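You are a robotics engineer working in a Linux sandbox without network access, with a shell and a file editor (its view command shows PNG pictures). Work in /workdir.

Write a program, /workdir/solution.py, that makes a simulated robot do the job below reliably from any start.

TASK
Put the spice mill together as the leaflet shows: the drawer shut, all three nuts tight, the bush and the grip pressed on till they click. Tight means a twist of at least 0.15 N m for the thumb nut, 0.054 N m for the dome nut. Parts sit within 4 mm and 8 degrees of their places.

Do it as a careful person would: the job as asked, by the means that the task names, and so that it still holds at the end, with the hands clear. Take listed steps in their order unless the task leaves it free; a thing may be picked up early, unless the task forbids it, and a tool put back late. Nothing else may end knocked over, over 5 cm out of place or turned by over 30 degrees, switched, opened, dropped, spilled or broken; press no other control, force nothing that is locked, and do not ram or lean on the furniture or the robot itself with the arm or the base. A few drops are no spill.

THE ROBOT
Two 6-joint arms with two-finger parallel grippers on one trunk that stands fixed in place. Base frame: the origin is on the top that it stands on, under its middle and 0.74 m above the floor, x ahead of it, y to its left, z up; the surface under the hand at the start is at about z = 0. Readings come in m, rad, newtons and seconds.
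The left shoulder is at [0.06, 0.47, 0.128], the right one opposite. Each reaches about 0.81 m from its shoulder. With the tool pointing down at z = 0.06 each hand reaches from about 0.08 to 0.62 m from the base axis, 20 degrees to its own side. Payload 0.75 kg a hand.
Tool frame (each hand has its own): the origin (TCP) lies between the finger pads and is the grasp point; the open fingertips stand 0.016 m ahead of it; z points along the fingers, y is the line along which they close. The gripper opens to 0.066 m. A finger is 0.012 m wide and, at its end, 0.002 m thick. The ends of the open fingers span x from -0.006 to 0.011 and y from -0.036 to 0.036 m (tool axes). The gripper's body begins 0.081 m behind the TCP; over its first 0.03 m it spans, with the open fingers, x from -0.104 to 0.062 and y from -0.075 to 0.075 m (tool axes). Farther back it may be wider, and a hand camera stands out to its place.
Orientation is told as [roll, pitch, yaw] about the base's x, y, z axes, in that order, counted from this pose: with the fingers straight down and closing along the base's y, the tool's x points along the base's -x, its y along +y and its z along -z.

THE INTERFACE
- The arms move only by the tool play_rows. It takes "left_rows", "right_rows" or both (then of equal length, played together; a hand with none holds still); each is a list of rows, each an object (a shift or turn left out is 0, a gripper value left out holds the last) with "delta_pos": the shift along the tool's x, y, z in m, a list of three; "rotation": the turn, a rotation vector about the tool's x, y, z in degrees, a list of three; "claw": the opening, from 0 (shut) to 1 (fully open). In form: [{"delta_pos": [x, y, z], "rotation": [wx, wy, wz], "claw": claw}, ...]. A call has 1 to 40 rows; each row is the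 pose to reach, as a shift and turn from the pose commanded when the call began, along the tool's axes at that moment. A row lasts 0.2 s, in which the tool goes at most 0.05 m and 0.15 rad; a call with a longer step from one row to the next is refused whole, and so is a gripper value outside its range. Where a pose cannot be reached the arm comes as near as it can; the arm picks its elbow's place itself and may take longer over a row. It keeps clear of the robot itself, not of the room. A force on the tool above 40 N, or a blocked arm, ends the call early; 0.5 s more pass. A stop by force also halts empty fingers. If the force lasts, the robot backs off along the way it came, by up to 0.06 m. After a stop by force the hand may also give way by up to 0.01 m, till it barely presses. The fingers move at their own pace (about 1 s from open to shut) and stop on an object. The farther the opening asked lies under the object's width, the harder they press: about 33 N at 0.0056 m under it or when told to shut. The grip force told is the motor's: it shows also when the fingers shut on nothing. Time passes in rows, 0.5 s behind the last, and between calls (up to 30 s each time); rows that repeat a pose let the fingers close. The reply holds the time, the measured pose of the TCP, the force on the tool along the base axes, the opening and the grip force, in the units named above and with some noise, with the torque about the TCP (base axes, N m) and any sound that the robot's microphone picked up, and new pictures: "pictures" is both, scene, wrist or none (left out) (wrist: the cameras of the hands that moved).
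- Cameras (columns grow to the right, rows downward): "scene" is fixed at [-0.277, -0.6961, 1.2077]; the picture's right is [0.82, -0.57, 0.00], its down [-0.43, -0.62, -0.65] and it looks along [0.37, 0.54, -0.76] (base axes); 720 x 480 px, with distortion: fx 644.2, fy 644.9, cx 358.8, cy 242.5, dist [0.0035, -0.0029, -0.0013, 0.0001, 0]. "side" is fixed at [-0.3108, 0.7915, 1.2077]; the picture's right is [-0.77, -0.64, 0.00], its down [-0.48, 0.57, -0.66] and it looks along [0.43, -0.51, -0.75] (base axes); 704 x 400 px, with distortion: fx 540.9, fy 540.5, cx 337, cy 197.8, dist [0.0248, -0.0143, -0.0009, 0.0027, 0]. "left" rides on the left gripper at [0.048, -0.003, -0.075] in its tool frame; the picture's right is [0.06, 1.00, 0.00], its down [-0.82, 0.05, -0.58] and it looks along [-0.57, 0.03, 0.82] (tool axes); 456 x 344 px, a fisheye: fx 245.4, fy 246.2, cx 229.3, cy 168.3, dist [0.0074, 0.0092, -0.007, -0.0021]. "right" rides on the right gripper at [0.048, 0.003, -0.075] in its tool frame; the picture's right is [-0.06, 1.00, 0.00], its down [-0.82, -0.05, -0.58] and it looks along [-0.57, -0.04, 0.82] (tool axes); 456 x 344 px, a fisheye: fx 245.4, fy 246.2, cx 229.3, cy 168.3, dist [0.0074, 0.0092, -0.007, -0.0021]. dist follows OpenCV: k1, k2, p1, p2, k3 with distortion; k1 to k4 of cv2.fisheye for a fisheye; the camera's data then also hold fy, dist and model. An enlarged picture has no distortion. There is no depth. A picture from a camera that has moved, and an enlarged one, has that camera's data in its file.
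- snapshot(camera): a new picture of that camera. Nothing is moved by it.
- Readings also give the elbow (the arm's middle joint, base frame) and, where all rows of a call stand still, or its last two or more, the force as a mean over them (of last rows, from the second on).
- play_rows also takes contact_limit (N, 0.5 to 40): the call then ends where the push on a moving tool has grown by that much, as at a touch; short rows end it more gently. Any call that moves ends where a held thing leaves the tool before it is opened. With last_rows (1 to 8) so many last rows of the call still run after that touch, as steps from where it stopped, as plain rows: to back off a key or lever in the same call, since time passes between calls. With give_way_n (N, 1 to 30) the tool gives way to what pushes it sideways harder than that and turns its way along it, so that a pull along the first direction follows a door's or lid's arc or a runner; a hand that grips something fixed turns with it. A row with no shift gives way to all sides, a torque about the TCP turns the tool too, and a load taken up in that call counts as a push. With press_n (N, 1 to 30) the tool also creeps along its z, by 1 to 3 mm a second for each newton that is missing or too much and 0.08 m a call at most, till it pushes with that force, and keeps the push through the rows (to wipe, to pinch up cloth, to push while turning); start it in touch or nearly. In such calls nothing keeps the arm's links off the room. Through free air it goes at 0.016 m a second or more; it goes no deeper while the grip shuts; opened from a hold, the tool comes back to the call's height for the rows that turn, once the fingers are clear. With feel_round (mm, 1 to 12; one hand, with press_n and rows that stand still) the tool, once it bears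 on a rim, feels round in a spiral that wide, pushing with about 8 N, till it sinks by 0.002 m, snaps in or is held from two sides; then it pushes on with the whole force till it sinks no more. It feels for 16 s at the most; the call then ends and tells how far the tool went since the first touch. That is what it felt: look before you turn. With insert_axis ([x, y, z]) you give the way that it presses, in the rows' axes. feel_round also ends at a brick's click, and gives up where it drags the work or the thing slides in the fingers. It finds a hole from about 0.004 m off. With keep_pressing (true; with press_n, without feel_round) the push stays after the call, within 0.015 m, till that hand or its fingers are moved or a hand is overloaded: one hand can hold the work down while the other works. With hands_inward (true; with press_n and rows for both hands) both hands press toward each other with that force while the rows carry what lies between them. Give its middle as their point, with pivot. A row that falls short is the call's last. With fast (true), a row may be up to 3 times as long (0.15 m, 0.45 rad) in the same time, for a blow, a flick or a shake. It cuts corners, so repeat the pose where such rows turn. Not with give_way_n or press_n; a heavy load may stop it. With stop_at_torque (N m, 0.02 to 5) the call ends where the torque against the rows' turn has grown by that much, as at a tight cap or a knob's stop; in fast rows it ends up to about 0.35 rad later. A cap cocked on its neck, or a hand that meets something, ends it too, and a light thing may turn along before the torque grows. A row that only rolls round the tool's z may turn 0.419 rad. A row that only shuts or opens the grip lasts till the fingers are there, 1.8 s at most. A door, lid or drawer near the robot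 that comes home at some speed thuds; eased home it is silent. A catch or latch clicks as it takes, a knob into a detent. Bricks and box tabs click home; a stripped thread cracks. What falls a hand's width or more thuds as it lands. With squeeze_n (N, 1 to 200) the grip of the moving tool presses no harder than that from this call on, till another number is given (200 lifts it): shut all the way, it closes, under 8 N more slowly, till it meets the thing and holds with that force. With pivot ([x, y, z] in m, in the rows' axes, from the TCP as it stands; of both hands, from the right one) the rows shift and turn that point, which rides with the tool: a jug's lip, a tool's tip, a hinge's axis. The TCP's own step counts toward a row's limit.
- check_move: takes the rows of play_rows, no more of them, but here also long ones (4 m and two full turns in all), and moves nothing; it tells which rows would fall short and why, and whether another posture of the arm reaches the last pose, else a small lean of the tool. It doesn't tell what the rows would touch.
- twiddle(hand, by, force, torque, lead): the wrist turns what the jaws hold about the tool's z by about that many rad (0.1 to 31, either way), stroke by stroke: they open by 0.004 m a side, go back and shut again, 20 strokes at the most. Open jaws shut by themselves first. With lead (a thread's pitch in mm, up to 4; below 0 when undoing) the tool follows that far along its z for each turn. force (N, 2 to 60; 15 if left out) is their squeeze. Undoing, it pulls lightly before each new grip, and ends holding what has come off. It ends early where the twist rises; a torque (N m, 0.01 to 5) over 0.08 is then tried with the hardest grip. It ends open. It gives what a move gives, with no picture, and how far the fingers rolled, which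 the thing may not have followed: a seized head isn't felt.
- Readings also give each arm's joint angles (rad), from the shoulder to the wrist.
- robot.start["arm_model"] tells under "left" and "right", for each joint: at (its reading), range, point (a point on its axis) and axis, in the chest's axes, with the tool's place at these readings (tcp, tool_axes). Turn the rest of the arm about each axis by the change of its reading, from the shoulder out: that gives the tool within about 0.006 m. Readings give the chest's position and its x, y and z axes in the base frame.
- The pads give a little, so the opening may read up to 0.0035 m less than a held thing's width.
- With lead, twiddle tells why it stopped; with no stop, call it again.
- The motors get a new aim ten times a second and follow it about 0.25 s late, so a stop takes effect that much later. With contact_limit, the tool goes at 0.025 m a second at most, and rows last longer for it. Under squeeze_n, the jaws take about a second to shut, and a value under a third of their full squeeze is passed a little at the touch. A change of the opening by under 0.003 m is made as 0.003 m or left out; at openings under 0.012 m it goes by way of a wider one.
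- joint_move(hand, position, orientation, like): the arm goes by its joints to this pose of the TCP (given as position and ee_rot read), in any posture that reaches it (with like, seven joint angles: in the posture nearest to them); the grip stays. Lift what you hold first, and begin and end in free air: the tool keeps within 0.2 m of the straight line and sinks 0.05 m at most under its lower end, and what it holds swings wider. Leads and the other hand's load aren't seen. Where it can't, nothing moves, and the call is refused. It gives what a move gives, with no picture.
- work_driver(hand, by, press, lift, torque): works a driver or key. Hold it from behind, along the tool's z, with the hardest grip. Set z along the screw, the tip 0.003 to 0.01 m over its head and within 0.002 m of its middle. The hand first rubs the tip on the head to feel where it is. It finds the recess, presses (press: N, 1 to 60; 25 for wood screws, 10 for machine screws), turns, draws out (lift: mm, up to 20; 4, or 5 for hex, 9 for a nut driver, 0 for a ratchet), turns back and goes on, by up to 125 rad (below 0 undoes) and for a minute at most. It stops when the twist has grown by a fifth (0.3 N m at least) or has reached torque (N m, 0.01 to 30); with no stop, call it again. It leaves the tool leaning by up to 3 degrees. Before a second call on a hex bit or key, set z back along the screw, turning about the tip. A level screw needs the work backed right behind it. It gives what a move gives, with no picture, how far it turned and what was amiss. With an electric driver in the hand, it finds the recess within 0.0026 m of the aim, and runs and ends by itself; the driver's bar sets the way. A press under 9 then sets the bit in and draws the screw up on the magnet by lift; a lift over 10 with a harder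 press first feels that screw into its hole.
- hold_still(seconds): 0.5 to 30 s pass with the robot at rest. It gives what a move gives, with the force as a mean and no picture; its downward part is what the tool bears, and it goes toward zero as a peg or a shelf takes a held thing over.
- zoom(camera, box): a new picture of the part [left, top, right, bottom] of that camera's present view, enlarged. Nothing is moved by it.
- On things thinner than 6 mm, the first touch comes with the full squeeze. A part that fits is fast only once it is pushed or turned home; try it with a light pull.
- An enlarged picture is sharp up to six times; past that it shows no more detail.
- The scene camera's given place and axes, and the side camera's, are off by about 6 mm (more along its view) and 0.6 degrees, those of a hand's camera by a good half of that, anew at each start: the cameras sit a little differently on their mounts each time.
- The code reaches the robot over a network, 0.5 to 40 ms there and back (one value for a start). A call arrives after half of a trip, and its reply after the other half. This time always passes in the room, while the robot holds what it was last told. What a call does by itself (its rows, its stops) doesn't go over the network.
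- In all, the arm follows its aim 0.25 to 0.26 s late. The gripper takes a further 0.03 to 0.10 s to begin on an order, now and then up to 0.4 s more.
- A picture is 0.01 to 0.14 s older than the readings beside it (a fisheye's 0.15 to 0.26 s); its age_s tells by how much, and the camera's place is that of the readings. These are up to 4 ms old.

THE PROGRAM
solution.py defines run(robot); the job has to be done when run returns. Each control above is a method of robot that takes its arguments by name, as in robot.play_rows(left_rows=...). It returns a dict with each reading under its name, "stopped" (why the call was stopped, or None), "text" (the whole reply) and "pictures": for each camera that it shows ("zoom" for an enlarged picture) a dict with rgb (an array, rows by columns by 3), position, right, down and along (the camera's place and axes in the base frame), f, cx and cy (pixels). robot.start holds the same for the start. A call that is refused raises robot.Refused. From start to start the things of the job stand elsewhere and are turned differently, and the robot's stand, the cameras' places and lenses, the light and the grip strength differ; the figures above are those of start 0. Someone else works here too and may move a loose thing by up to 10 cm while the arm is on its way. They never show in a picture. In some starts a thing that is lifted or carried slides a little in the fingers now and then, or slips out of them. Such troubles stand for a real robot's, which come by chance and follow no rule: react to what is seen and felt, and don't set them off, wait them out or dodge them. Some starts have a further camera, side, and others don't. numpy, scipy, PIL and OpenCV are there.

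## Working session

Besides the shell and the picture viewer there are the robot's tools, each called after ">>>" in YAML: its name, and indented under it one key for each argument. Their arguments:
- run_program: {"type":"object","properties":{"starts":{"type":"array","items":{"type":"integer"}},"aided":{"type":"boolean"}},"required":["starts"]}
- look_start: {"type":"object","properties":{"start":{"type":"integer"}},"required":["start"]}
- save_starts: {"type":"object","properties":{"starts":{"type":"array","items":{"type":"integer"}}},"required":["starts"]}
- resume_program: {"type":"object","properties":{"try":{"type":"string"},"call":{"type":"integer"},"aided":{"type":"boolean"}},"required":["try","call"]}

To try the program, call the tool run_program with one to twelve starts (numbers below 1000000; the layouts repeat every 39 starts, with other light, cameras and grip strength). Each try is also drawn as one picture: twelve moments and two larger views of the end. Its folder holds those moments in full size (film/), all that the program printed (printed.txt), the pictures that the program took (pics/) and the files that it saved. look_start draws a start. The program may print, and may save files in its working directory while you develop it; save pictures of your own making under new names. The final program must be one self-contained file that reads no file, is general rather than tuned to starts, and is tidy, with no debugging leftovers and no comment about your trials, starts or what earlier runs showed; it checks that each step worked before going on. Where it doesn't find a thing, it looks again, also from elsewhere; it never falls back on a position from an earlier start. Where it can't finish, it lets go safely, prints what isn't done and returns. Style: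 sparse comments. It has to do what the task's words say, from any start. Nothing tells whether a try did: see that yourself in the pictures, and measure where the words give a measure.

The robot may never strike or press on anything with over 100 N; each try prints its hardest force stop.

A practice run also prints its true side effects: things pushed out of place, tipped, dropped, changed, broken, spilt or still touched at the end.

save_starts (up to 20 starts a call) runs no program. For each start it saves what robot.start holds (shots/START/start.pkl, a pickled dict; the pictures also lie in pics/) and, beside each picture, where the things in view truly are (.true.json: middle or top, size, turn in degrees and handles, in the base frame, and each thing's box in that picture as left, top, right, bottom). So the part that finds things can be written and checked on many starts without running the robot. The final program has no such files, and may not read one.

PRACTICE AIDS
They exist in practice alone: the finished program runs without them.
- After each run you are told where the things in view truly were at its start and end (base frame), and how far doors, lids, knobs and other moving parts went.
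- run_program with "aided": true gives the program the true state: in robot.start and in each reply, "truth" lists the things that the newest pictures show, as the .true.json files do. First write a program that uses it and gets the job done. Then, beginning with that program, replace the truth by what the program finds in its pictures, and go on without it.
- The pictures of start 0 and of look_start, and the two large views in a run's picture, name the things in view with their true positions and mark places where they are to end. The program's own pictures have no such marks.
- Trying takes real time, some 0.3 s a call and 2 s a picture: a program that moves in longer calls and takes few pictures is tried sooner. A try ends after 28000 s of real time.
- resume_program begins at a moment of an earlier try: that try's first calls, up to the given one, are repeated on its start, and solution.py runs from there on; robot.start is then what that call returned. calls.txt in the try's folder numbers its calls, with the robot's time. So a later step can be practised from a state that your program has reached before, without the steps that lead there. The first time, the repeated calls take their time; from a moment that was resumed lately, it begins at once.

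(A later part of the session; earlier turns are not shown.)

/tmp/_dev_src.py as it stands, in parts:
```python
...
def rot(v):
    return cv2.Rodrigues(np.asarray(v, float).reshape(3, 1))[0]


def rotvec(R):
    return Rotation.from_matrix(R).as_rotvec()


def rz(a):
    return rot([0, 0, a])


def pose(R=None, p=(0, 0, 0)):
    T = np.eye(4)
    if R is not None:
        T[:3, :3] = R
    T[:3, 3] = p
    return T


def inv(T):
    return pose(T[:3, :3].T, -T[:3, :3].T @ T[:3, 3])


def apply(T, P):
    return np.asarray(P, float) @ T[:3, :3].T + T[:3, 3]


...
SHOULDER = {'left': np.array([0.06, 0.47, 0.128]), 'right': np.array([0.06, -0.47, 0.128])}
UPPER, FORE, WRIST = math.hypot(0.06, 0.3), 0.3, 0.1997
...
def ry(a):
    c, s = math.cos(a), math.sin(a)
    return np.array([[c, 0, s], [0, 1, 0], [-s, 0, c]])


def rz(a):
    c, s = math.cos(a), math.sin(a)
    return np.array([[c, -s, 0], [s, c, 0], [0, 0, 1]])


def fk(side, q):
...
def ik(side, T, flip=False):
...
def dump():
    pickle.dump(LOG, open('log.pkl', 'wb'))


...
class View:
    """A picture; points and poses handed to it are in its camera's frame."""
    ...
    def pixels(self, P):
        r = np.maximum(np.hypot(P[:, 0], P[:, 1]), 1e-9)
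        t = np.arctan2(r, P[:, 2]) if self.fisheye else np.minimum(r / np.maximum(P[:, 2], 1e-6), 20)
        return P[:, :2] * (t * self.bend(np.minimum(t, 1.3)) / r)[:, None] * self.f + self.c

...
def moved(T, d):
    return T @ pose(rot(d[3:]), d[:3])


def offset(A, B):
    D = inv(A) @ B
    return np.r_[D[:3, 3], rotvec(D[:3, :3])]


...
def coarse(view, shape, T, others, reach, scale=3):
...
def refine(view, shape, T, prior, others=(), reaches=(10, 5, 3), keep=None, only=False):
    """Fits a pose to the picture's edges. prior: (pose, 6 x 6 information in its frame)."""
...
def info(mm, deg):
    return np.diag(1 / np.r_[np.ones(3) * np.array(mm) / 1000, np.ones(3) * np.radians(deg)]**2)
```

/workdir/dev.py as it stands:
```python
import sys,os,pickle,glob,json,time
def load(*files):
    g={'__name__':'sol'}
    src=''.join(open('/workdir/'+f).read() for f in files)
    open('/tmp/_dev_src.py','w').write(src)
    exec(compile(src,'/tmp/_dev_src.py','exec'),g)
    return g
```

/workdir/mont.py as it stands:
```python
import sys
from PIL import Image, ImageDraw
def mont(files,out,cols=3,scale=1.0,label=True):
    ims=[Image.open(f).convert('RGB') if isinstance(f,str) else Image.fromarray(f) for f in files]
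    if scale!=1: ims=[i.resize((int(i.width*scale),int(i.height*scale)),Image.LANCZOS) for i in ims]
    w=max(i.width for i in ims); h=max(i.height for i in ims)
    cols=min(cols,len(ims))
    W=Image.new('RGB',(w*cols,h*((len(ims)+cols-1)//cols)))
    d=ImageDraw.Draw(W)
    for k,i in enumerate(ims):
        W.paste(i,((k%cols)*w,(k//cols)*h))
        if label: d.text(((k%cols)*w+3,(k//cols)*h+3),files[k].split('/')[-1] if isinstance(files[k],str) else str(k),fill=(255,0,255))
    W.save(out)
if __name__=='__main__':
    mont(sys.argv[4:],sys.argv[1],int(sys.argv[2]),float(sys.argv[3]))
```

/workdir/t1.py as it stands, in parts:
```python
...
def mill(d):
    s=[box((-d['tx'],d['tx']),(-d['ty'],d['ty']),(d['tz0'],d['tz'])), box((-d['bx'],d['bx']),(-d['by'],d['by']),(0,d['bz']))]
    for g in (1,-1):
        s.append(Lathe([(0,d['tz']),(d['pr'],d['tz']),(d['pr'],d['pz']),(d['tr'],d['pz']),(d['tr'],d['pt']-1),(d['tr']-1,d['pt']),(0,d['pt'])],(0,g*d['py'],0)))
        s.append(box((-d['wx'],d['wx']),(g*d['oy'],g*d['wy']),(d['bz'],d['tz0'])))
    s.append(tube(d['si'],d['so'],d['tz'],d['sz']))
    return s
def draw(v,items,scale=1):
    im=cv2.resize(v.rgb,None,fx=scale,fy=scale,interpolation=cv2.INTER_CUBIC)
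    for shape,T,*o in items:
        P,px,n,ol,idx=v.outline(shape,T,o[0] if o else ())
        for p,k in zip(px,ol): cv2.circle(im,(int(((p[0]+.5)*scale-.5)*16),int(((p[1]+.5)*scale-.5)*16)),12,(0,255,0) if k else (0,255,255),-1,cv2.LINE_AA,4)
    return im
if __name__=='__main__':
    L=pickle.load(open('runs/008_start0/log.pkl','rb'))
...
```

View /workdir/start0/pics/000_scene.png

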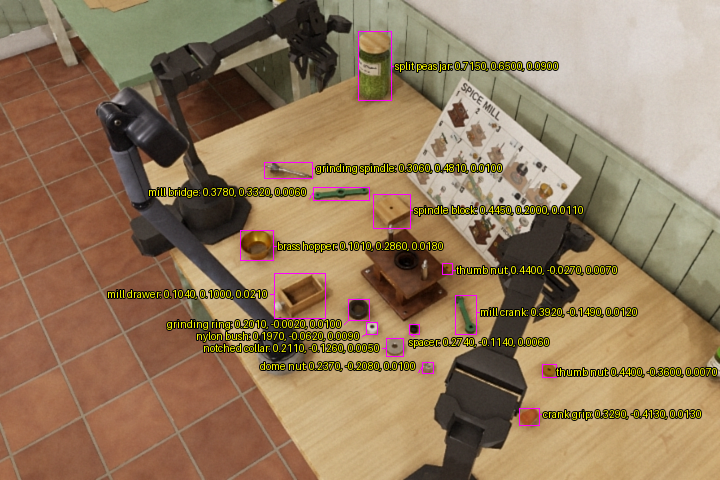

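```bash
cd /workdir && ls runs/007_start0/pics | tr '\n' ' '; cat exp/e2.py
```

```text
000_left.json 000_left.png 000_right.json 000_right.png 000_scene.json 000_scene.png 000_side.json 000_side.png 003_zoom.json 003_zoom.png 004_zoom.json 004_zoom.png 005_zoom.json 005_zoom.png 006_zoom.json 006_zoom.png 007_zoom.json 007_zoom.png 008_zoom.json 008_zoom.png 009_zoom.json 009_zoom.png 010_zoom.json 010_zoom.png 011_zoom.json 011_zoom.png 012_zoom.json 012_zoom.png 013_zoom.json 013_zoom.png 014_zoom.json 014_zoom.png 015_zoom.json 015_zoom.png 021_left.json 021_left.png 022_zoom.json 022_zoom.png 027_left.json 027_left.png 028_zoom.json 028_zoom.png 033_left.json 033_left.png 034_zoom.json 034_zoom.png 039_left.json 039_left.png 040_zoom.json 040_zoom.png 045_left.json 045_left.png 046_zoom.json 046_zoom.png 050_left.json 050_left.png 051_zoom.json 051_zoom.png 056_left.json 056_left.png 057_zoom.json 057_zoom.png 062_left.json 062_left.png 063_zoom.json 063_zoom.png 068_left.json 068_left.png 069_zoom.json 069_zoom.png 074_left.json 074_left.png 075_zoom.json 075_zoom.png 081_right.json 081_right.png 082_zoom.json 082_zoom.png 087_right.json 087_right.png 088_zoom.json 088_zoom.png 093_right.json 093_right.png 094_zoom.json 094_zoom.png 099_right.json 099_right.png 100_zoom.json 100_zoom.png 105_right.json 105_right.png 106_zoom.json 106_zoom.png 111_right.json 111_right.png 112_zoom.json 112_zoom.png 117_right.json 117_right.png 118_zoom.json 118_zoom.png 123_right.json 123_right.png 124_zoom.json 124_zoom.png 129_right.json 129_right.png 130_zoom.json 130_zoom.png 135_right.json 135_right.png 136_zoom.json 136_zoom.png 140_right.json 140_right.png 141_zoom.json 141_zoom.png 146_right.json 146_right.png 147_zoom.json 147_zoom.png 152_right.json 152_right.png 153_zoom.json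 153_zoom.png 158_right.json 158_right.png 159_zoom.json 159_zoom.png def run(robot):
    L, R = Hand(robot, 'left'), Hand(robot, 'right')
    T = cam_look('left', np.array([0.38,0.12,0.27]), [0.62,0.05,0.2])
    r = L.joint(T); robot.hold_still(seconds=1)
    for y in (38,113):
        for x in (112,172,239,308,374):
            robot.zoom(camera='left', box=[x-37,y-37,x+37,y+37])
    robot.zoom(camera='left', box=[270,150,345,225])
    robot.zoom(camera='left', box=[205,150,280,225])
    robot.zoom(camera='left', box=[90,150,165,225])
    tr = {}
    for t in robot.start['truth']: tr.setdefault(t['name'], t)
    tr['mill'] = {'centre':[0.345,0.03,0.09]}
    L.joint(pose(tool_R(-0.5),[0.3,0.35,0.25]))
    for name,h,dist,rad in [('grinding spindle',L,0.2,0.075),('mill bridge',L,0.2,0.08),('brass hopper',L,0.2,0.05),('mill drawer',L,0.22,0.07),('spindle block',L,0.2,0.06),
                       ('grinding ring',R,0.17,0.03),('nylon bush',R,0.17,0.02),('spacer',R,0.17,0.02),('notched collar',R,0.17,0.025),('dome nut',R,0.17,0.02),('mill crank',R,0.17,0.06),('crank grip',R,0.17,0.025)]:
        c = np.array(tr[name]['centre'])
        hd = heading(h.side,c)
        for el in (15,50):
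            a = np.array([math.cos(hd)*math.sin(math.radians(el)),math.sin(hd)*math.sin(math.radians(el)),-math.cos(math.radians(el))])
            T = cam_look(h.side, c-a*dist*(1 if el<30 else 1.25), c)
            if ik(h.side,T) is None: print('no', name, el); continue
            h.go(pose(h.cmd[:3,:3],[*h.cmd[:2,3],0.2])); h.go(pose(T[:3,:3],[*T[:2,3],0.2])); h.go(T,hold=4); show(h,name)
            pic = robot.snapshot(camera=h.side)['pictures'][h.side]
            zoom_at(robot,h.side,pic,c,rad*1.3)
        if name=='spindle block': L.joint(pose(tool_R(0),[0.35,0.47,0.25]))
```

```bash
cd /workdir && P=runs/007_start0/pics; python3 mont.py v/a.png 5 0.62 $P/00[3-9]_zoom.png $P/01[0-5]_zoom.png; python3 mont.py v/b.png 6 0.56 $(ls $P/*_zoom.png | tail -24)
```

```text
(no output)
```

View /workdir/v/a.png

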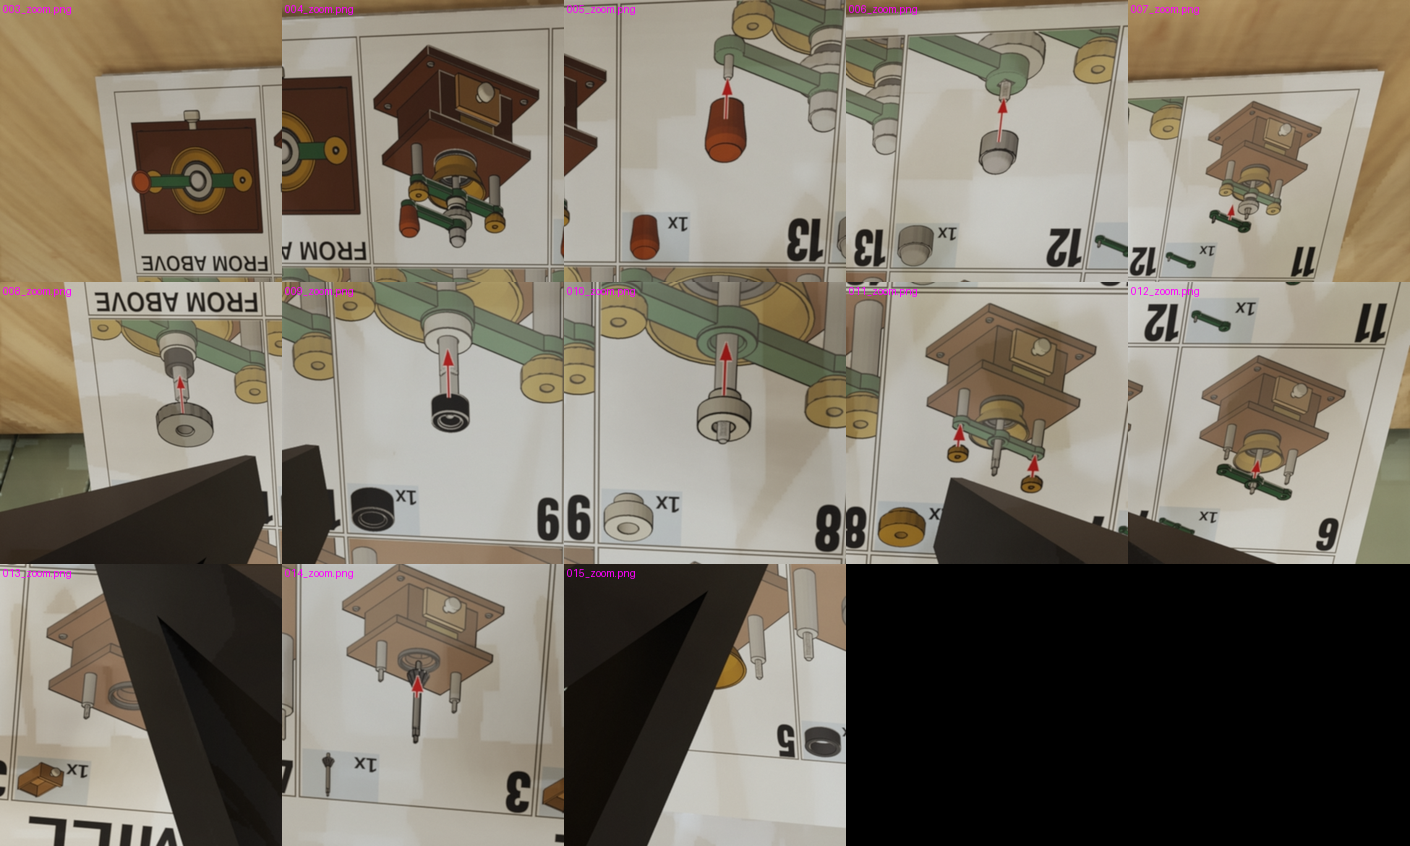

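View /workdir/v/b.png

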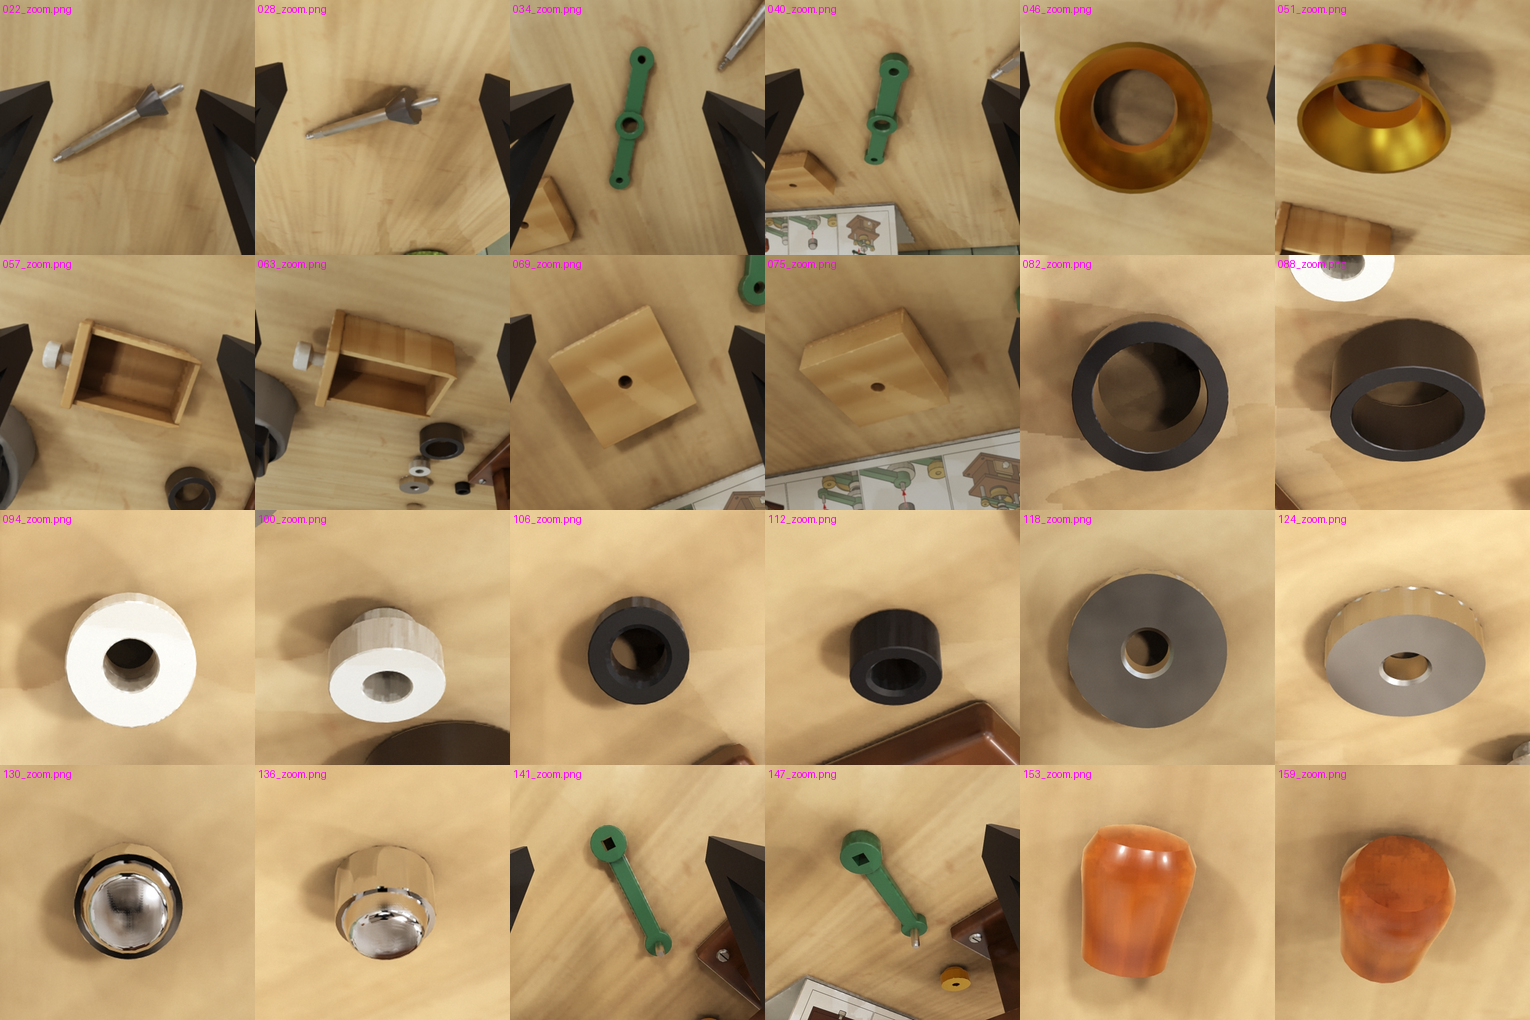

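```bash
cd /workdir && cat > t7.py <<'EOF'
from t6 import *
from scipy.optimize import least_squares
np.set_printoptions(linewidth=200,suppress=True,precision=2)
out=pickle.load(open('v/millfits.pkl','rb'))
def tor(side,q):
    # gravity torque proxies
    s=1 if side=='right' else -1
    A=rz(s*q[0]);el=SHOULDER[side]+A@ry(q[1])@[0.06,0,0.3];B=A@ry(q[1]+q[2]);wr=el+B[:,2]*FORE
    C=B@rz(s*q[3]);R=C@ry(q[4])@rz(s*q[5])
    pts=[(SHOULDER[side]+A@ry(q[1])@[0.02,0,0.206],0.79),(el+B[:,2]*0.105,0.32),(el+B[:,2]*0.25,0.41),(wr+R[:,2]*0.05,0.12),(wr+R@[0.008,0,0.11],0.6)]
    ax=[(A[:,1],SHOULDER[side],0),(A[:,1],el,1),(s*B[:,2],el,2),(C[:,1],wr,3),(s*R[:,2],wr,4)]
    return np.r_[0,[sum(np.cross(p-o,[0,0,-9.81*m])@a for p,m in pts[k:]) for a,o,k in ax]]
for st in (0,39,78):
  for side in ('left','right'):
    M,rows=out[st,side]
    rows=[r for r in rows if r['s']>0.22]
    qs=[ik(side,r['l']['T']) for r in rows]
    ts=[tor(side,q) for q in qs]
    dirs=[np.sign(q-p) for q,p in zip(qs,[qs[0]]+qs[:-1])]
    def res(x,mode,raw=False):
        W=pose(rot(x[3:6]),x[:3]+[0.335,0,0]); MM=moved(M,x[6:12]); o=[]
        for r,q,t,d in zip(rows,qs,ts,dirs):
            dq=x[12:18].copy()
            if mode>=1: dq=dq+x[18:24]*t
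            if mode>=2: dq=dq+x[24:30]*np.tanh(t/0.05)
            if mode>=3: dq=dq+x[30:36]*d
            T=inv(fk(side,q+dq)@MM)@W
            e=offset(r['T'],T)
            if raw:
                c=inv(fk(side,q+dq))@W; c2=MM@r['T']
                o.append(np.r_[(apply(T,[0,0,0.1])-apply(r['T'],[0,0,0.1]))*1000,np.degrees(rotvec(T[:3,:3]@r['T'][:3,:3].T))])
            else:
                C=np.linalg.inv(np.linalg.inv(r['H'])+np.linalg.inv(info(0.15,0.03)))
                o.append(np.linalg.cholesky(C).T@e)
        if raw: return np.array(o)
        return np.r_[np.concatenate(o),x[2]/0.002,x[3:5]/0.002,x[6:9]/0.001,x[9:12]/0.01,x[12:18]/0.03,x[18:24]/0.03,x[24:36]/0.02]
    for mode in (0,1,2,3):
        x=least_squares(res,np.zeros(36),args=(mode,),loss='soft_l1',x_scale=0.001).x
        e=res(x,mode,True)
        print(st,side,len(rows),mode,'rms',np.sqrt((e**2).mean(0)),'W',x[:3]*1000,np.degrees(x[3:6]))
        if mode in(1,3): print('    mount',x[6:9]*1000,np.degrees(x[9:12]),'off',np.degrees(x[12:18]),'\n    comp',np.degrees(x[18:24]),'back',np.degrees(x[24:30]),'dir',np.degrees(x[30:36]))
EOF
time python3 t7.py
```

```text
0 left 21 0 rms [0.17 0.31 0.76 0.34 0.08 0.09] W [ 9.36  2.85 -1.6 ] [ 0.06 -0.15  0.36]
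0 left 21 1 rms [0.15 0.34 0.78 0.33 0.09 0.09] W [ 9.58  2.79 -0.76] [ 0.02 -0.19  0.33]
    mount [ 0.08 -2.57 -0.71] [ 0.14  0.15 -0.12] off [ 0.    0.06  0.7  -1.29 -1.71  5.84] 
    comp [-0.   -0.01 -0.21 -0.53 -0.02  0.02] back [0. 0. 0. 0. 0. 0.] dir [0. 0. 0. 0. 0. 0.]
0 left 21 2 rms [0.17 0.34 0.75 0.33 0.08 0.1 ] W [10.06  2.14 -0.73] [ 0.02 -0.18  0.42]
0 left 21 3 rms [0.18 0.32 0.76 0.33 0.08 0.1 ] W [10.13  2.11 -0.93] [ 0.02 -0.2   0.43]
    mount [-0.14 -2.32 -0.99] [ 0.14  0.12 -0.07] off [ 0.    0.24  0.32 -1.29 -1.78  6.  ] 
    comp [-0.   -0.04 -0.16  0.08 -0.05  0.05] back [-0.    0.11  0.14 -0.09 -0.    0.43] dir [-0.01  0.01 -0.   -0.01  0.02  0.  ]
0 right 22 0 rms [0.13 0.18 0.31 0.17 0.07 0.07] W [-6.08  1.03  0.15] [-0.06 -0.08  0.1 ]
0 right 22 1 rms [0.13 0.19 0.31 0.16 0.07 0.07] W [-5.87  1.39  0.49] [-0.06 -0.08  0.09]
    mount [-0.36 -2.14 -0.85] [ 0.1  -0.01  0.12] off [ 0.   -0.12 -0.41  0.35  1.55 -0.11] 
    comp [ 0.   -0.01  0.08 -0.16  0.03  0.01] back [0. 0. 0. 0. 0. 0.] dir [0. 0. 0. 0. 0. 0.]
0 right 22 2 rms [0.13 0.19 0.31 0.16 0.07 0.07] W [-5.86  1.41  0.46] [-0.06 -0.08  0.08]
0 right 22 3 rms [0.11 0.11 0.28 0.16 0.07 0.08] W [-5.67  1.23  0.5 ] [-0.07 -0.12  0.13]
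    mount [-0.45 -2.32 -0.82] [ 0.09 -0.02  0.12] off [ 0.   -0.14  0.06  0.32  1.56 -0.16] 
    comp [-0.    0.   -0.07 -0.08  0.61 -0.01] back [ 0.   -0.06  0.03  0.01 -0.03 -0.06] dir [-0.   -0.03 -0.05  0.01 -0.04  0.  ]
39 left 21 0 rms [0.15 0.24 0.41 0.1  0.09 0.07] W [ 8.89  2.83 -0.05] [ 0.05 -0.14  0.55]
39 left 21 1 rms [0.15 0.23 0.4  0.11 0.09 0.07] W [ 8.54  3.53 -0.17] [ 0.05 -0.14  0.54]
    mount [-0.4  -2.94 -0.31] [ 0.15  0.01 -0.07] off [ 0.   -0.21  0.42 -1.27 -1.55  6.11] 
    comp [-0.    0.   -0.11  0.07 -0.16  0.08] back [0. 0. 0. 0. 0. 0.] dir [0. 0. 0. 0. 0. 0.]
39 left 21 2 rms [0.15 0.22 0.39 0.11 0.09 0.07] W [ 8.61  3.5  -0.16] [ 0.05 -0.13  0.54]
39 left 21 3 rms [0.15 0.18 0.38 0.11 0.09 0.07] W [ 8.74  3.58 -0.09] [ 0.05 -0.16  0.56]
    mount [-0.39 -2.88 -0.33] [ 0.15  0.03 -0.07] off [ 0.01 -0.14  0.39 -1.28 -1.57  6.12] 
    comp [-0.    0.   -0.15  0.24 -0.7   0.03] back [-0.   -0.06  0.17 -0.01  0.07  0.26] dir [-0.   -0.01 -0.02 -0.   -0.01 -0.02]
39 right 22 0 rms [0.2  0.18 0.28 0.17 0.13 0.1 ] W [-6.28  1.01 -0.32] [-0.07 -0.07 -0.04]
39 right 22 1 rms [0.19 0.18 0.27 0.16 0.13 0.1 ] W [-6.39  0.63  0.98] [-0.08 -0.06 -0.05]
    mount [-0.18 -1.94 -0.98] [ 0.34 -0.01  0.05] off [-0.   -0.46 -0.09  0.37  1.48  0.08] 
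    comp [ 0.    0.01  0.07 -0.37 -0.24 -0.03] back [0. 0. 0. 0. 0. 0.] dir [0. 0. 0. 0. 0. 0.]
39 right 22 2 rms [0.15 0.15 0.27 0.17 0.13 0.1 ] W [-6.06  0.9   0.57] [-0.06 -0.07 -0.05]
39 right 22 3 rms [0.16 0.12 0.23 0.17 0.13 0.1 ] W [-6.04  0.66  0.52] [-0.07 -0.1  -0.04]
    mount [-0.27 -2.   -0.74] [ 0.37 -0.03  0.06] off [ 0.   -0.34  0.53  0.34  1.34  0.04] 
    comp [-0.    0.01 -0.15 -1.08 -0.16 -0.01] back [ 0.   -0.15  0.23  0.07  0.01 -0.09] dir [ 0.01 -0.03 -0.02  0.01 -0.02  0.03]
78 left 22 0 rms [0.18 0.26 0.61 0.18 0.12 0.13] W [ 8.63  2.63 -0.89] [ 0.06 -0.13  0.16]
78 left 22 1 rms [0.18 0.26 0.61 0.16 0.12 0.13] W [ 8.81  2.71 -0.05] [ 0.04 -0.16  0.15]
    mount [ 0.2  -2.3  -0.51] [ 0.02  0.12 -0.22] off [ 0.   -0.01 -0.42 -1.28 -1.64  5.37] 
    comp [-0.   -0.01  0.11 -0.52 -0.65  0.11] back [0. 0. 0. 0. 0. 0.] dir [0. 0. 0. 0. 0. 0.]
78 left 22 2 rms [0.18 0.25 0.61 0.17 0.12 0.13] W [ 8.98  2.42 -0.11] [ 0.04 -0.16  0.17]
78 left 22 3 rms [0.17 0.21 0.61 0.17 0.11 0.12] W [ 9.28  2.34 -0.22] [ 0.04 -0.18  0.24]
    mount [ 0.03 -2.33 -0.57] [-0.    0.11 -0.17] off [ 0.01  0.09 -0.14 -1.29 -1.68  5.5 ] 
    comp [ 0.   -0.02  0.03 -0.54 -0.51  0.05] back [ 0.    0.04 -0.06 -0.01  0.02  0.47] dir [-0.02 -0.   -0.   -0.03  0.02 -0.02]
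78 right 22 0 rms [0.17 0.21 0.31 0.15 0.1  0.07] W [-6.43  0.98 -0.4 ] [-0.06 -0.12  0.  ]
78 right 22 1 rms [0.17 0.2  0.31 0.14 0.1  0.07] W [-6.15  1.25  0.54] [-0.06 -0.11 -0.03]
    mount [-0.39 -2.13 -1.07] [0.26 0.16 0.25] off [ 0.   -0.21 -0.46  0.38  1.47 -0.21] 
    comp [ 0.   -0.01  0.15 -0.45 -0.39 -0.03] back [0. 0. 0. 0. 0. 0.] dir [0. 0. 0. 0. 0. 0.]
78 right 22 2 rms [0.17 0.19 0.3  0.14 0.1  0.07] W [-5.93  1.42  0.25] [-0.05 -0.13 -0.06]
78 right 22 3 rms [0.16 0.15 0.25 0.14 0.1  0.07] W [-5.93  1.13  0.42] [-0.06 -0.17 -0.05]
    mount [-0.3  -2.48 -0.73] [0.27 0.14 0.21] off [ 0.01 -0.2  -0.06  0.35  1.44 -0.17] 
    comp [-0.   -0.01  0.04 -0.72 -0.02 -0.01] back [-0.   -0.09 -0.03  0.06 -0.01 -0.12] dir [ 0.01 -0.02 -0.06  0.01 -0.06  0.  ]
real	0m49.365s
user	0m49.328s
sys	0m0.080s
```

```bash
cd /workdir
cat > t8.py <<'EOF'
from t6 import *
np.set_printoptions(linewidth=200,suppress=True,precision=3)
sh=mill(D);res={};ims=[]
for st in range(39):
    S=pickle.load(open(f'shots/{st}/start.pkl','rb'))
    th={}
    for f in glob.glob(f'shots/{st}/pics/*.true.json'):
        for t in json.load(open(f))['things']: th[t['name'],tuple(t['centre'])]=t
    v=View(S['pictures']['scene']); C=inv(v.told)
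    best=[]
    for yaw in np.radians([-20,-10,0,10,20]):
      for c in ([0.33,-0.1],[0.33,0.1]):
        T0=C@pose(rz(yaw),[*c,0]); T,s=coarse(v,sh,T0,(),70,1)
        # back to the table
        W=v.told@T; o=v.told[:3,3]; d=W[:3,3]-o; p=o-d*o[2]/d[2]
        T0=C@pose(rz(yaw),p)
        T,H,s2=refine(v,sh,T0,(T0,info([20,20,0.1],[0.1,0.1,10])),(),(4,3,2))
        best.append((s2,T))
    s,T=max(best,key=lambda b:b[0]);W=v.told@T
    zs=[t['foot_top_z'][0] for t in th.values() if t['tilt']==0]
    am=S['arm_model']['left']
    res[st]=dict(W=W,things=list(th.values()))
    print(st,round(s,2),W[:2,3],round(math.degrees(math.atan2(W[1,0],W[0,0]))),'z',min(zs),max(zs),len(th),'side' in S['pictures'],S['chest position'] if 'chest position' in S else '',np.round([np.linalg.norm(W[:2,3]-SHOULDER[k][:2]) for k in SHOULDER],3))
    im=draw(v,[(sh,T)]);c=v.pixels(apply(T,[[0,0,0.06]]))[0].astype(int);ims.append(np.pad(im,((70,70),(70,70),(0,0)))[c[1]:c[1]+140,c[0]:c[0]+140])
pickle.dump(res,open('v/layouts.pkl','wb'));mont(ims,'v/a.png',10,1)
print(S.keys());print(S['arm_model']['left'])
EOF
time python3 t8.py
```

```text
0 0.18 [ 0.327 -0.007] 0 z 0.0 0.0 15 True [-0.0001, 0.0, 0.128] [0.546 0.535]
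1 0.22 [ 0.344 -0.013] 0 z 0.0 0.0 15 True [-0.0, -0.0001, 0.1281] [0.561 0.538]
2 0.17 [0.275 0.16 ] 1 z 0.0 0.0 15 True [-0.0001, -0.0001, 0.128] [0.378 0.665]
3 0.21 [ 0.34  -0.011] -1 z 0.0 0.0 15 True [0.0002, -0.0001, 0.128] [0.556 0.538]
4 0.18 [ 0.332 -0.007] 1 z 0.0 0.0 15 True [0.0001, 0.0001, 0.128] [0.549 0.537]
5 0.22 [0.308 0.038] 1 z 0.0 0.0 15 True [-0.0001, -0.0, 0.128] [0.498 0.565]
6 0.12 [0.33  0.001] 0 z 0.0 0.0 15 True [-0.0003, 0.0, 0.1279] [0.541 0.543]
7 0.22 [ 0.355 -0.111] 1 z 0.0 0.0 15 True [0.0001, -0.0, 0.1278] [0.652 0.464]
8 0.24 [0.334 0.106] 0 z 0.0 0.0 15 True [0.0, -0.0, 0.1278] [0.456 0.638]
9 0.15 [0.331 0.002] -1 z 0.0 0.0 15 True [-0.0, -0.0001, 0.1282] [0.541 0.544]
10 0.24 [0.333 0.096] 0 z 0.0 0.0 15 True [0.0002, 0.0002, 0.1281] [0.463 0.629]
11 0.13 [ 0.438 -0.007] -22 z 0.0 0.0 15 True [-0.0, -0.0001, 0.1279] [0.608 0.598]
12 0.25 [ 0.343 -0.192] 0 z 0.0 0.0 14 True [0.0002, -0.0, 0.1278] [0.72  0.397]
13 0.16 [0.324 0.007] 2 z 0.0 0.0 15 True [0.0001, -0.0001, 0.1279] [0.533 0.546]
14 0.2 [0.3   0.036] 0 z 0.0 0.0 15 True [-0.0001, -0.0002, 0.1279] [0.496 0.56 ]
15 0.28 [ 0.34  -0.005] 0 z 0.0 0.0 16 True [0.0001, 0.0001, 0.128] [0.551 0.543]
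16 0.15 [0.325 0.005] 0 z 0.0 0.0 15 True [0.0001, -0.0, 0.1278] [0.536 0.544]
17 0.25 [0.297 0.05 ] 0 z 0.0 0.0 15 True [0.0, -0.0, 0.1281] [0.482 0.572]
18 0.27 [ 0.344 -0.113] 0 z 0.0 0.0 13 True [-0.0, -0.0, 0.128] [0.649 0.456]
19 0.3 [ 0.272 -0.04 ] 0 z 0.0 0.0 15 True [-0.0001, 0.0, 0.128] [0.552 0.48 ]
20 0.22 [0.344 0.15 ] 0 z 0.0 0.0 14 True [-0.0001, -0.0002, 0.1281] [0.428 0.682]
21 0.18 [0.349 0.099] 0 z 0.0 0.0 15 True [-0.0, 0.0002, 0.1281] [0.47  0.638]
22 0.25 [ 0.333 -0.091] -1 z 0.0 0.0 15 True [0.0, 0.0, 0.128] [0.624 0.467]
23 0.24 [ 0.332 -0.101] 0 z 0.0 0.0 15 True [-0.0, 0.0001, 0.128] [0.632 0.459]
24 0.3 [ 0.314 -0.094] 0 z 0.0 0.0 15 True [0.0, -0.0001, 0.1282] [0.619 0.454]
25 0.14 [ 0.245 -0.003] 3 z 0.0 0.0 15 True [0.0, -0.0, 0.1279] [0.508 0.502]
26 0.22 [0.346 0.105] 0 z 0.0 0.0 15 True [0.0, -0.0, 0.1278] [0.464 0.643]
27 0.19 [ 0.341 -0.201] 0 z 0.0 0.0 13 True [0.0001, 0.0, 0.1281] [0.727 0.389]
28 0.32 [0.344 0.104] 0 z 0.0 0.0 15 True [0.0001, 0.0001, 0.128] [0.464 0.64 ]
29 0.17 [0.339 0.003] 0 z 0.0 0.0 15 True [0.0001, 0.0, 0.1282] [0.544 0.549]
30 0.2 [0.326 0.106] 0 z 0.0 0.0 15 True [-0.0002, 0.0001, 0.1281] [0.45  0.635]
31 0.22 [ 0.334 -0.101] 0 z 0.0 0.0 15 True [0.0001, 0.0, 0.1278] [0.633 0.459]
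32 0.23 [ 0.352 -0.012] 0 z 0.0 0.0 15 True [0.0002, -0.0001, 0.128] [0.564 0.543]
33 0.21 [0.321 0.109] 0 z 0.0 0.0 15 True [0.0, -0.0001, 0.1281] [0.445 0.635]
34 0.17 [ 0.309 -0.088] 1 z 0.0 0.0 15 True [0.0001, -0.0, 0.128] [0.611 0.456]
35 0.2 [0.24  0.156] 0 z 0.0 0.0 16 True [-0.0001, 0.0001, 0.1278] [0.362 0.652]
36 0.22 [ 0.27  -0.154] 0 z 0.0 0.0 15 True [-0.0, -0.0, 0.1281] [0.658 0.379]
37 0.23 [ 0.288 -0.066] -1 z 0.0 0.0 14 True [0.0002, 0.0, 0.1281] [0.582 0.464]
38 0.26 [0.35  0.087] 1 z 0.0 0.0 15 True [0.0001, -0.0, 0.1279] [0.481 0.628]
dict_keys(['stopped', 'text', 't', 'left_position', 'left_ee_rot', 'left_contact_force', 'left_torque', 'left_opening', 'left_gripper_force', 'left_joint angles', 'left_elbow', 'right_position', 'right_ee_rot', 'right_contact_force', 'right_torque', 'right_opening', 'right_gripper_force', 'right_joint angles', 'right_elbow', 'chest position', 'chest axes', 'pictures', 'arm_model'])
{'at': [1.05767, 0.31992, 0.0, 0.96656, 0.00017, 1.87152, 1.05331], 'range': [[-3.05433, 3.05433], [-1.81514, 1.22173], [0.0, 0.0], [0.03491, 3.10669], [-3.05433, 3.05433], [-1.8326, 2.19911], [-3.05433, 3.05433]], 'point': [[0.06, 0.47, -0.048], [0.06, 0.47, 0.0], [0.06, 0.47, 0.0], [0.1341, 0.3385, 0.2661], [0.2283, 0.1713, 0.3222], [0.2754, 0.0877, 0.3502], [0.2746, 0.0892, 0.2455]], 'axis': [[0.0, 0.0, -1.0], [0.8712, 0.4909, 0.0], [0.0, 0.0, 0.0], [0.8712, 0.4909, 0.0], [-0.4712, 0.8362, -0.2805], [0.8713, 0.4908, -0.0002], [0.0083, -0.0143, 0.9999]], 'slides': [False, False, False, False, False, False, False], 'tcp': [0.2738, 0.0905, 0.1505], 'tool_axes': [[-1.0, 0.0036, 0.0075], [0.0037, 0.9999, 0.0142], [-0.0075, 0.0142, -0.9999]]}
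real	0m15.333s
user	0m15.046s
sys	0m0.324s
```

View /workdir/v/a.png

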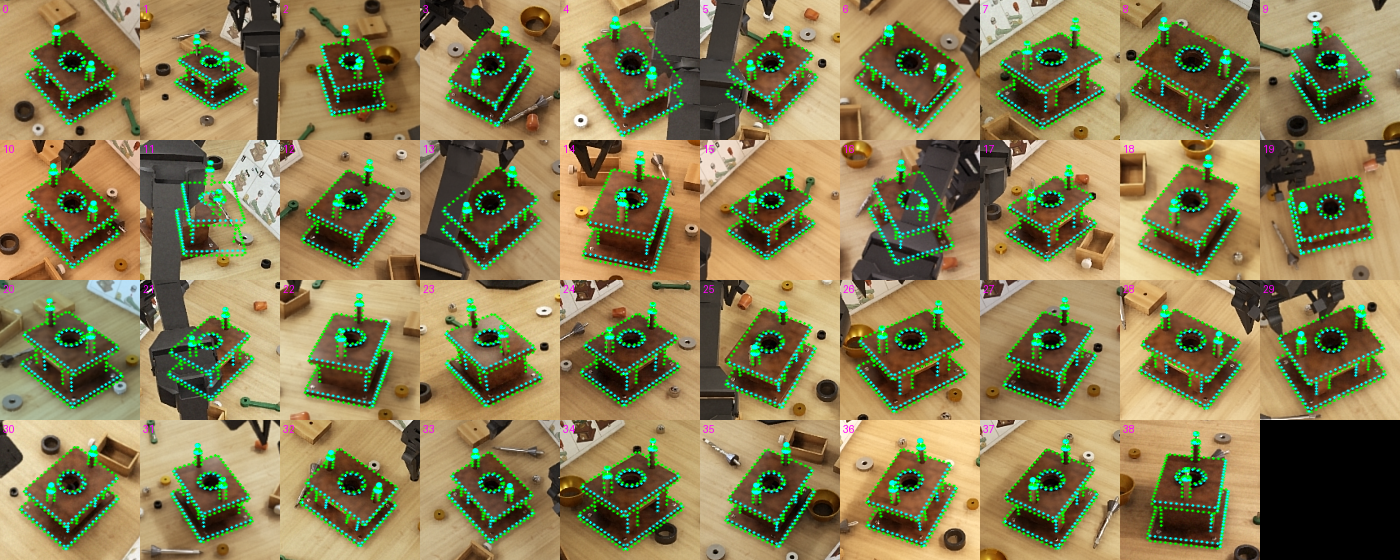

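```bash
cd /workdir && cat > t9.py <<'EOF'
from t1 import *
res=pickle.load(open('v/layouts.pkl','rb'))
col={'mill drawer':(200,140,60),'grinding spindle':(150,150,255),'grinding ring':(60,60,60),'brass hopper':(220,180,0),'mill bridge':(0,160,60),'spacer':(0,0,0),'notched collar':(140,140,140),'mill crank':(0,220,160),'thumb nut':(255,140,0),'nylon bush':(255,0,255),'dome nut':(0,160,255),'crank grip':(255,0,0),'spindle block':(230,200,150)}
def lay(st,s=330):
    im=np.full((int(0.68*s),int(1.16*s),3),255,np.uint8)
    P=lambda p:(int((0.58-p[1])*s),int((0.6-p[0])*s))
    def rect(c,sz,yaw,co,th=-1):
        R=rz(math.radians(yaw))[:2,:2]
        pts=np.array([P(np.array(c[:2])+R@[a*sz[0]/2,b*sz[1]/2]) for a,b in((1,1),(1,-1),(-1,-1),(-1,1))])
        cv2.fillPoly(im,[pts],co)
    for k in SHOULDER:
        cv2.circle(im,P(SHOULDER[k]),int(0.57*s),(200,200,255),1);cv2.circle(im,P(SHOULDER[k]),int(0.08*s),(100,100,100),1)
    cv2.circle(im,P([0,0]),int(0.04*s),(100,100,100),1)
    rect(res[st]['W'][:2,3],(0.134,0.168),0,(120,60,40))
    for t in res[st]['things']:
        n=t['name']
        if n not in col: cv2.circle(im,P(t['centre']),int(t['size'][0]/2*s),(0,0,0),1);continue
        if n=='grinding spindle': rect(t['centre'],(0.137,0.012),t['yaw'],col[n])
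        elif n in('mill drawer','mill bridge','mill crank','spindle block'): rect(t['centre'],t['size'],t['yaw'],col[n])
        else: cv2.circle(im,P(t['centre']),int(t['size'][1]/2*s+.5),col[n],-1)
    cv2.putText(im,str(st),(3,14),0,0.5,(0,0,0));im[:,-1]=0;im[-1]=0
    return im
if __name__=='__main__':
    mont([lay(s) for s in range(20)],'v/a.png',4,1,False);mont([lay(s) for s in range(20,39)],'v/b.png',4,1,False)
    for n in col:
        a=[t for s in res for t in res[s]['things'] if t['name']==n]
        print(n,len(a),'tilt',sorted(set(t['tilt'] for t in a)),'size',np.min([t['size'] for t in a],0),np.max([t['size'] for t in a],0),'z',sorted(set(t['centre'][2] for t in a)),'yaw',sorted(round(t['yaw']) for t in a) if n in('mill drawer',) else '')
EOF
python3 t9.py
```

```text
mill drawer 39 tilt [0] size [0.064 0.114 0.042] [0.064 0.114 0.042] z [0.021] yaw [-176, -170, -161, -147, -145, -137, -110, -100, -91, -89, -79, -79, -75, -46, -23, -12, -7, -1, 10, 13, 14, 27, 58, 59, 74, 81, 82, 91, 102, 104, 108, 114, 127, 135, 146, 147, 162, 162, 173]
grinding spindle 39 tilt [89, 96] size [0.03  0.03  0.137] [0.03  0.03  0.137] z [0.01, 0.011, 0.016] yaw 
grinding ring 39 tilt [0] size [0.046 0.044 0.019] [0.046 0.044 0.019] z [0.01] yaw 
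brass hopper 39 tilt [0] size [0.079 0.079 0.035] [0.079 0.079 0.035] z [0.018] yaw 
mill bridge 39 tilt [0] size [0.146 0.027 0.011] [0.146 0.027 0.011] z [0.006] yaw 
spacer 39 tilt [0] size [0.02  0.019 0.011] [0.02  0.019 0.011] z [0.006] yaw 
notched collar 39 tilt [0] size [0.04  0.038 0.009] [0.04  0.038 0.009] z [0.005] yaw 
mill crank 39 tilt [0] size [0.102 0.024 0.024] [0.102 0.024 0.024] z [0.012] yaw 
thumb nut 78 tilt [0] size [0.027 0.026 0.014] [0.027 0.026 0.014] z [0.007] yaw 
nylon bush 39 tilt [0] size [0.025 0.024 0.017] [0.025 0.024 0.017] z [0.009] yaw 
dome nut 39 tilt [0] size [0.022 0.021 0.019] [0.022 0.021 0.019] z [0.01] yaw 
crank grip 39 tilt [85] size [0.028 0.028 0.034] [0.028 0.028 0.034] z [0.013] yaw 
spindle block 32 tilt [0] size [0.07  0.07  0.022] [0.07  0.07  0.022] z [0.011] yaw 
```

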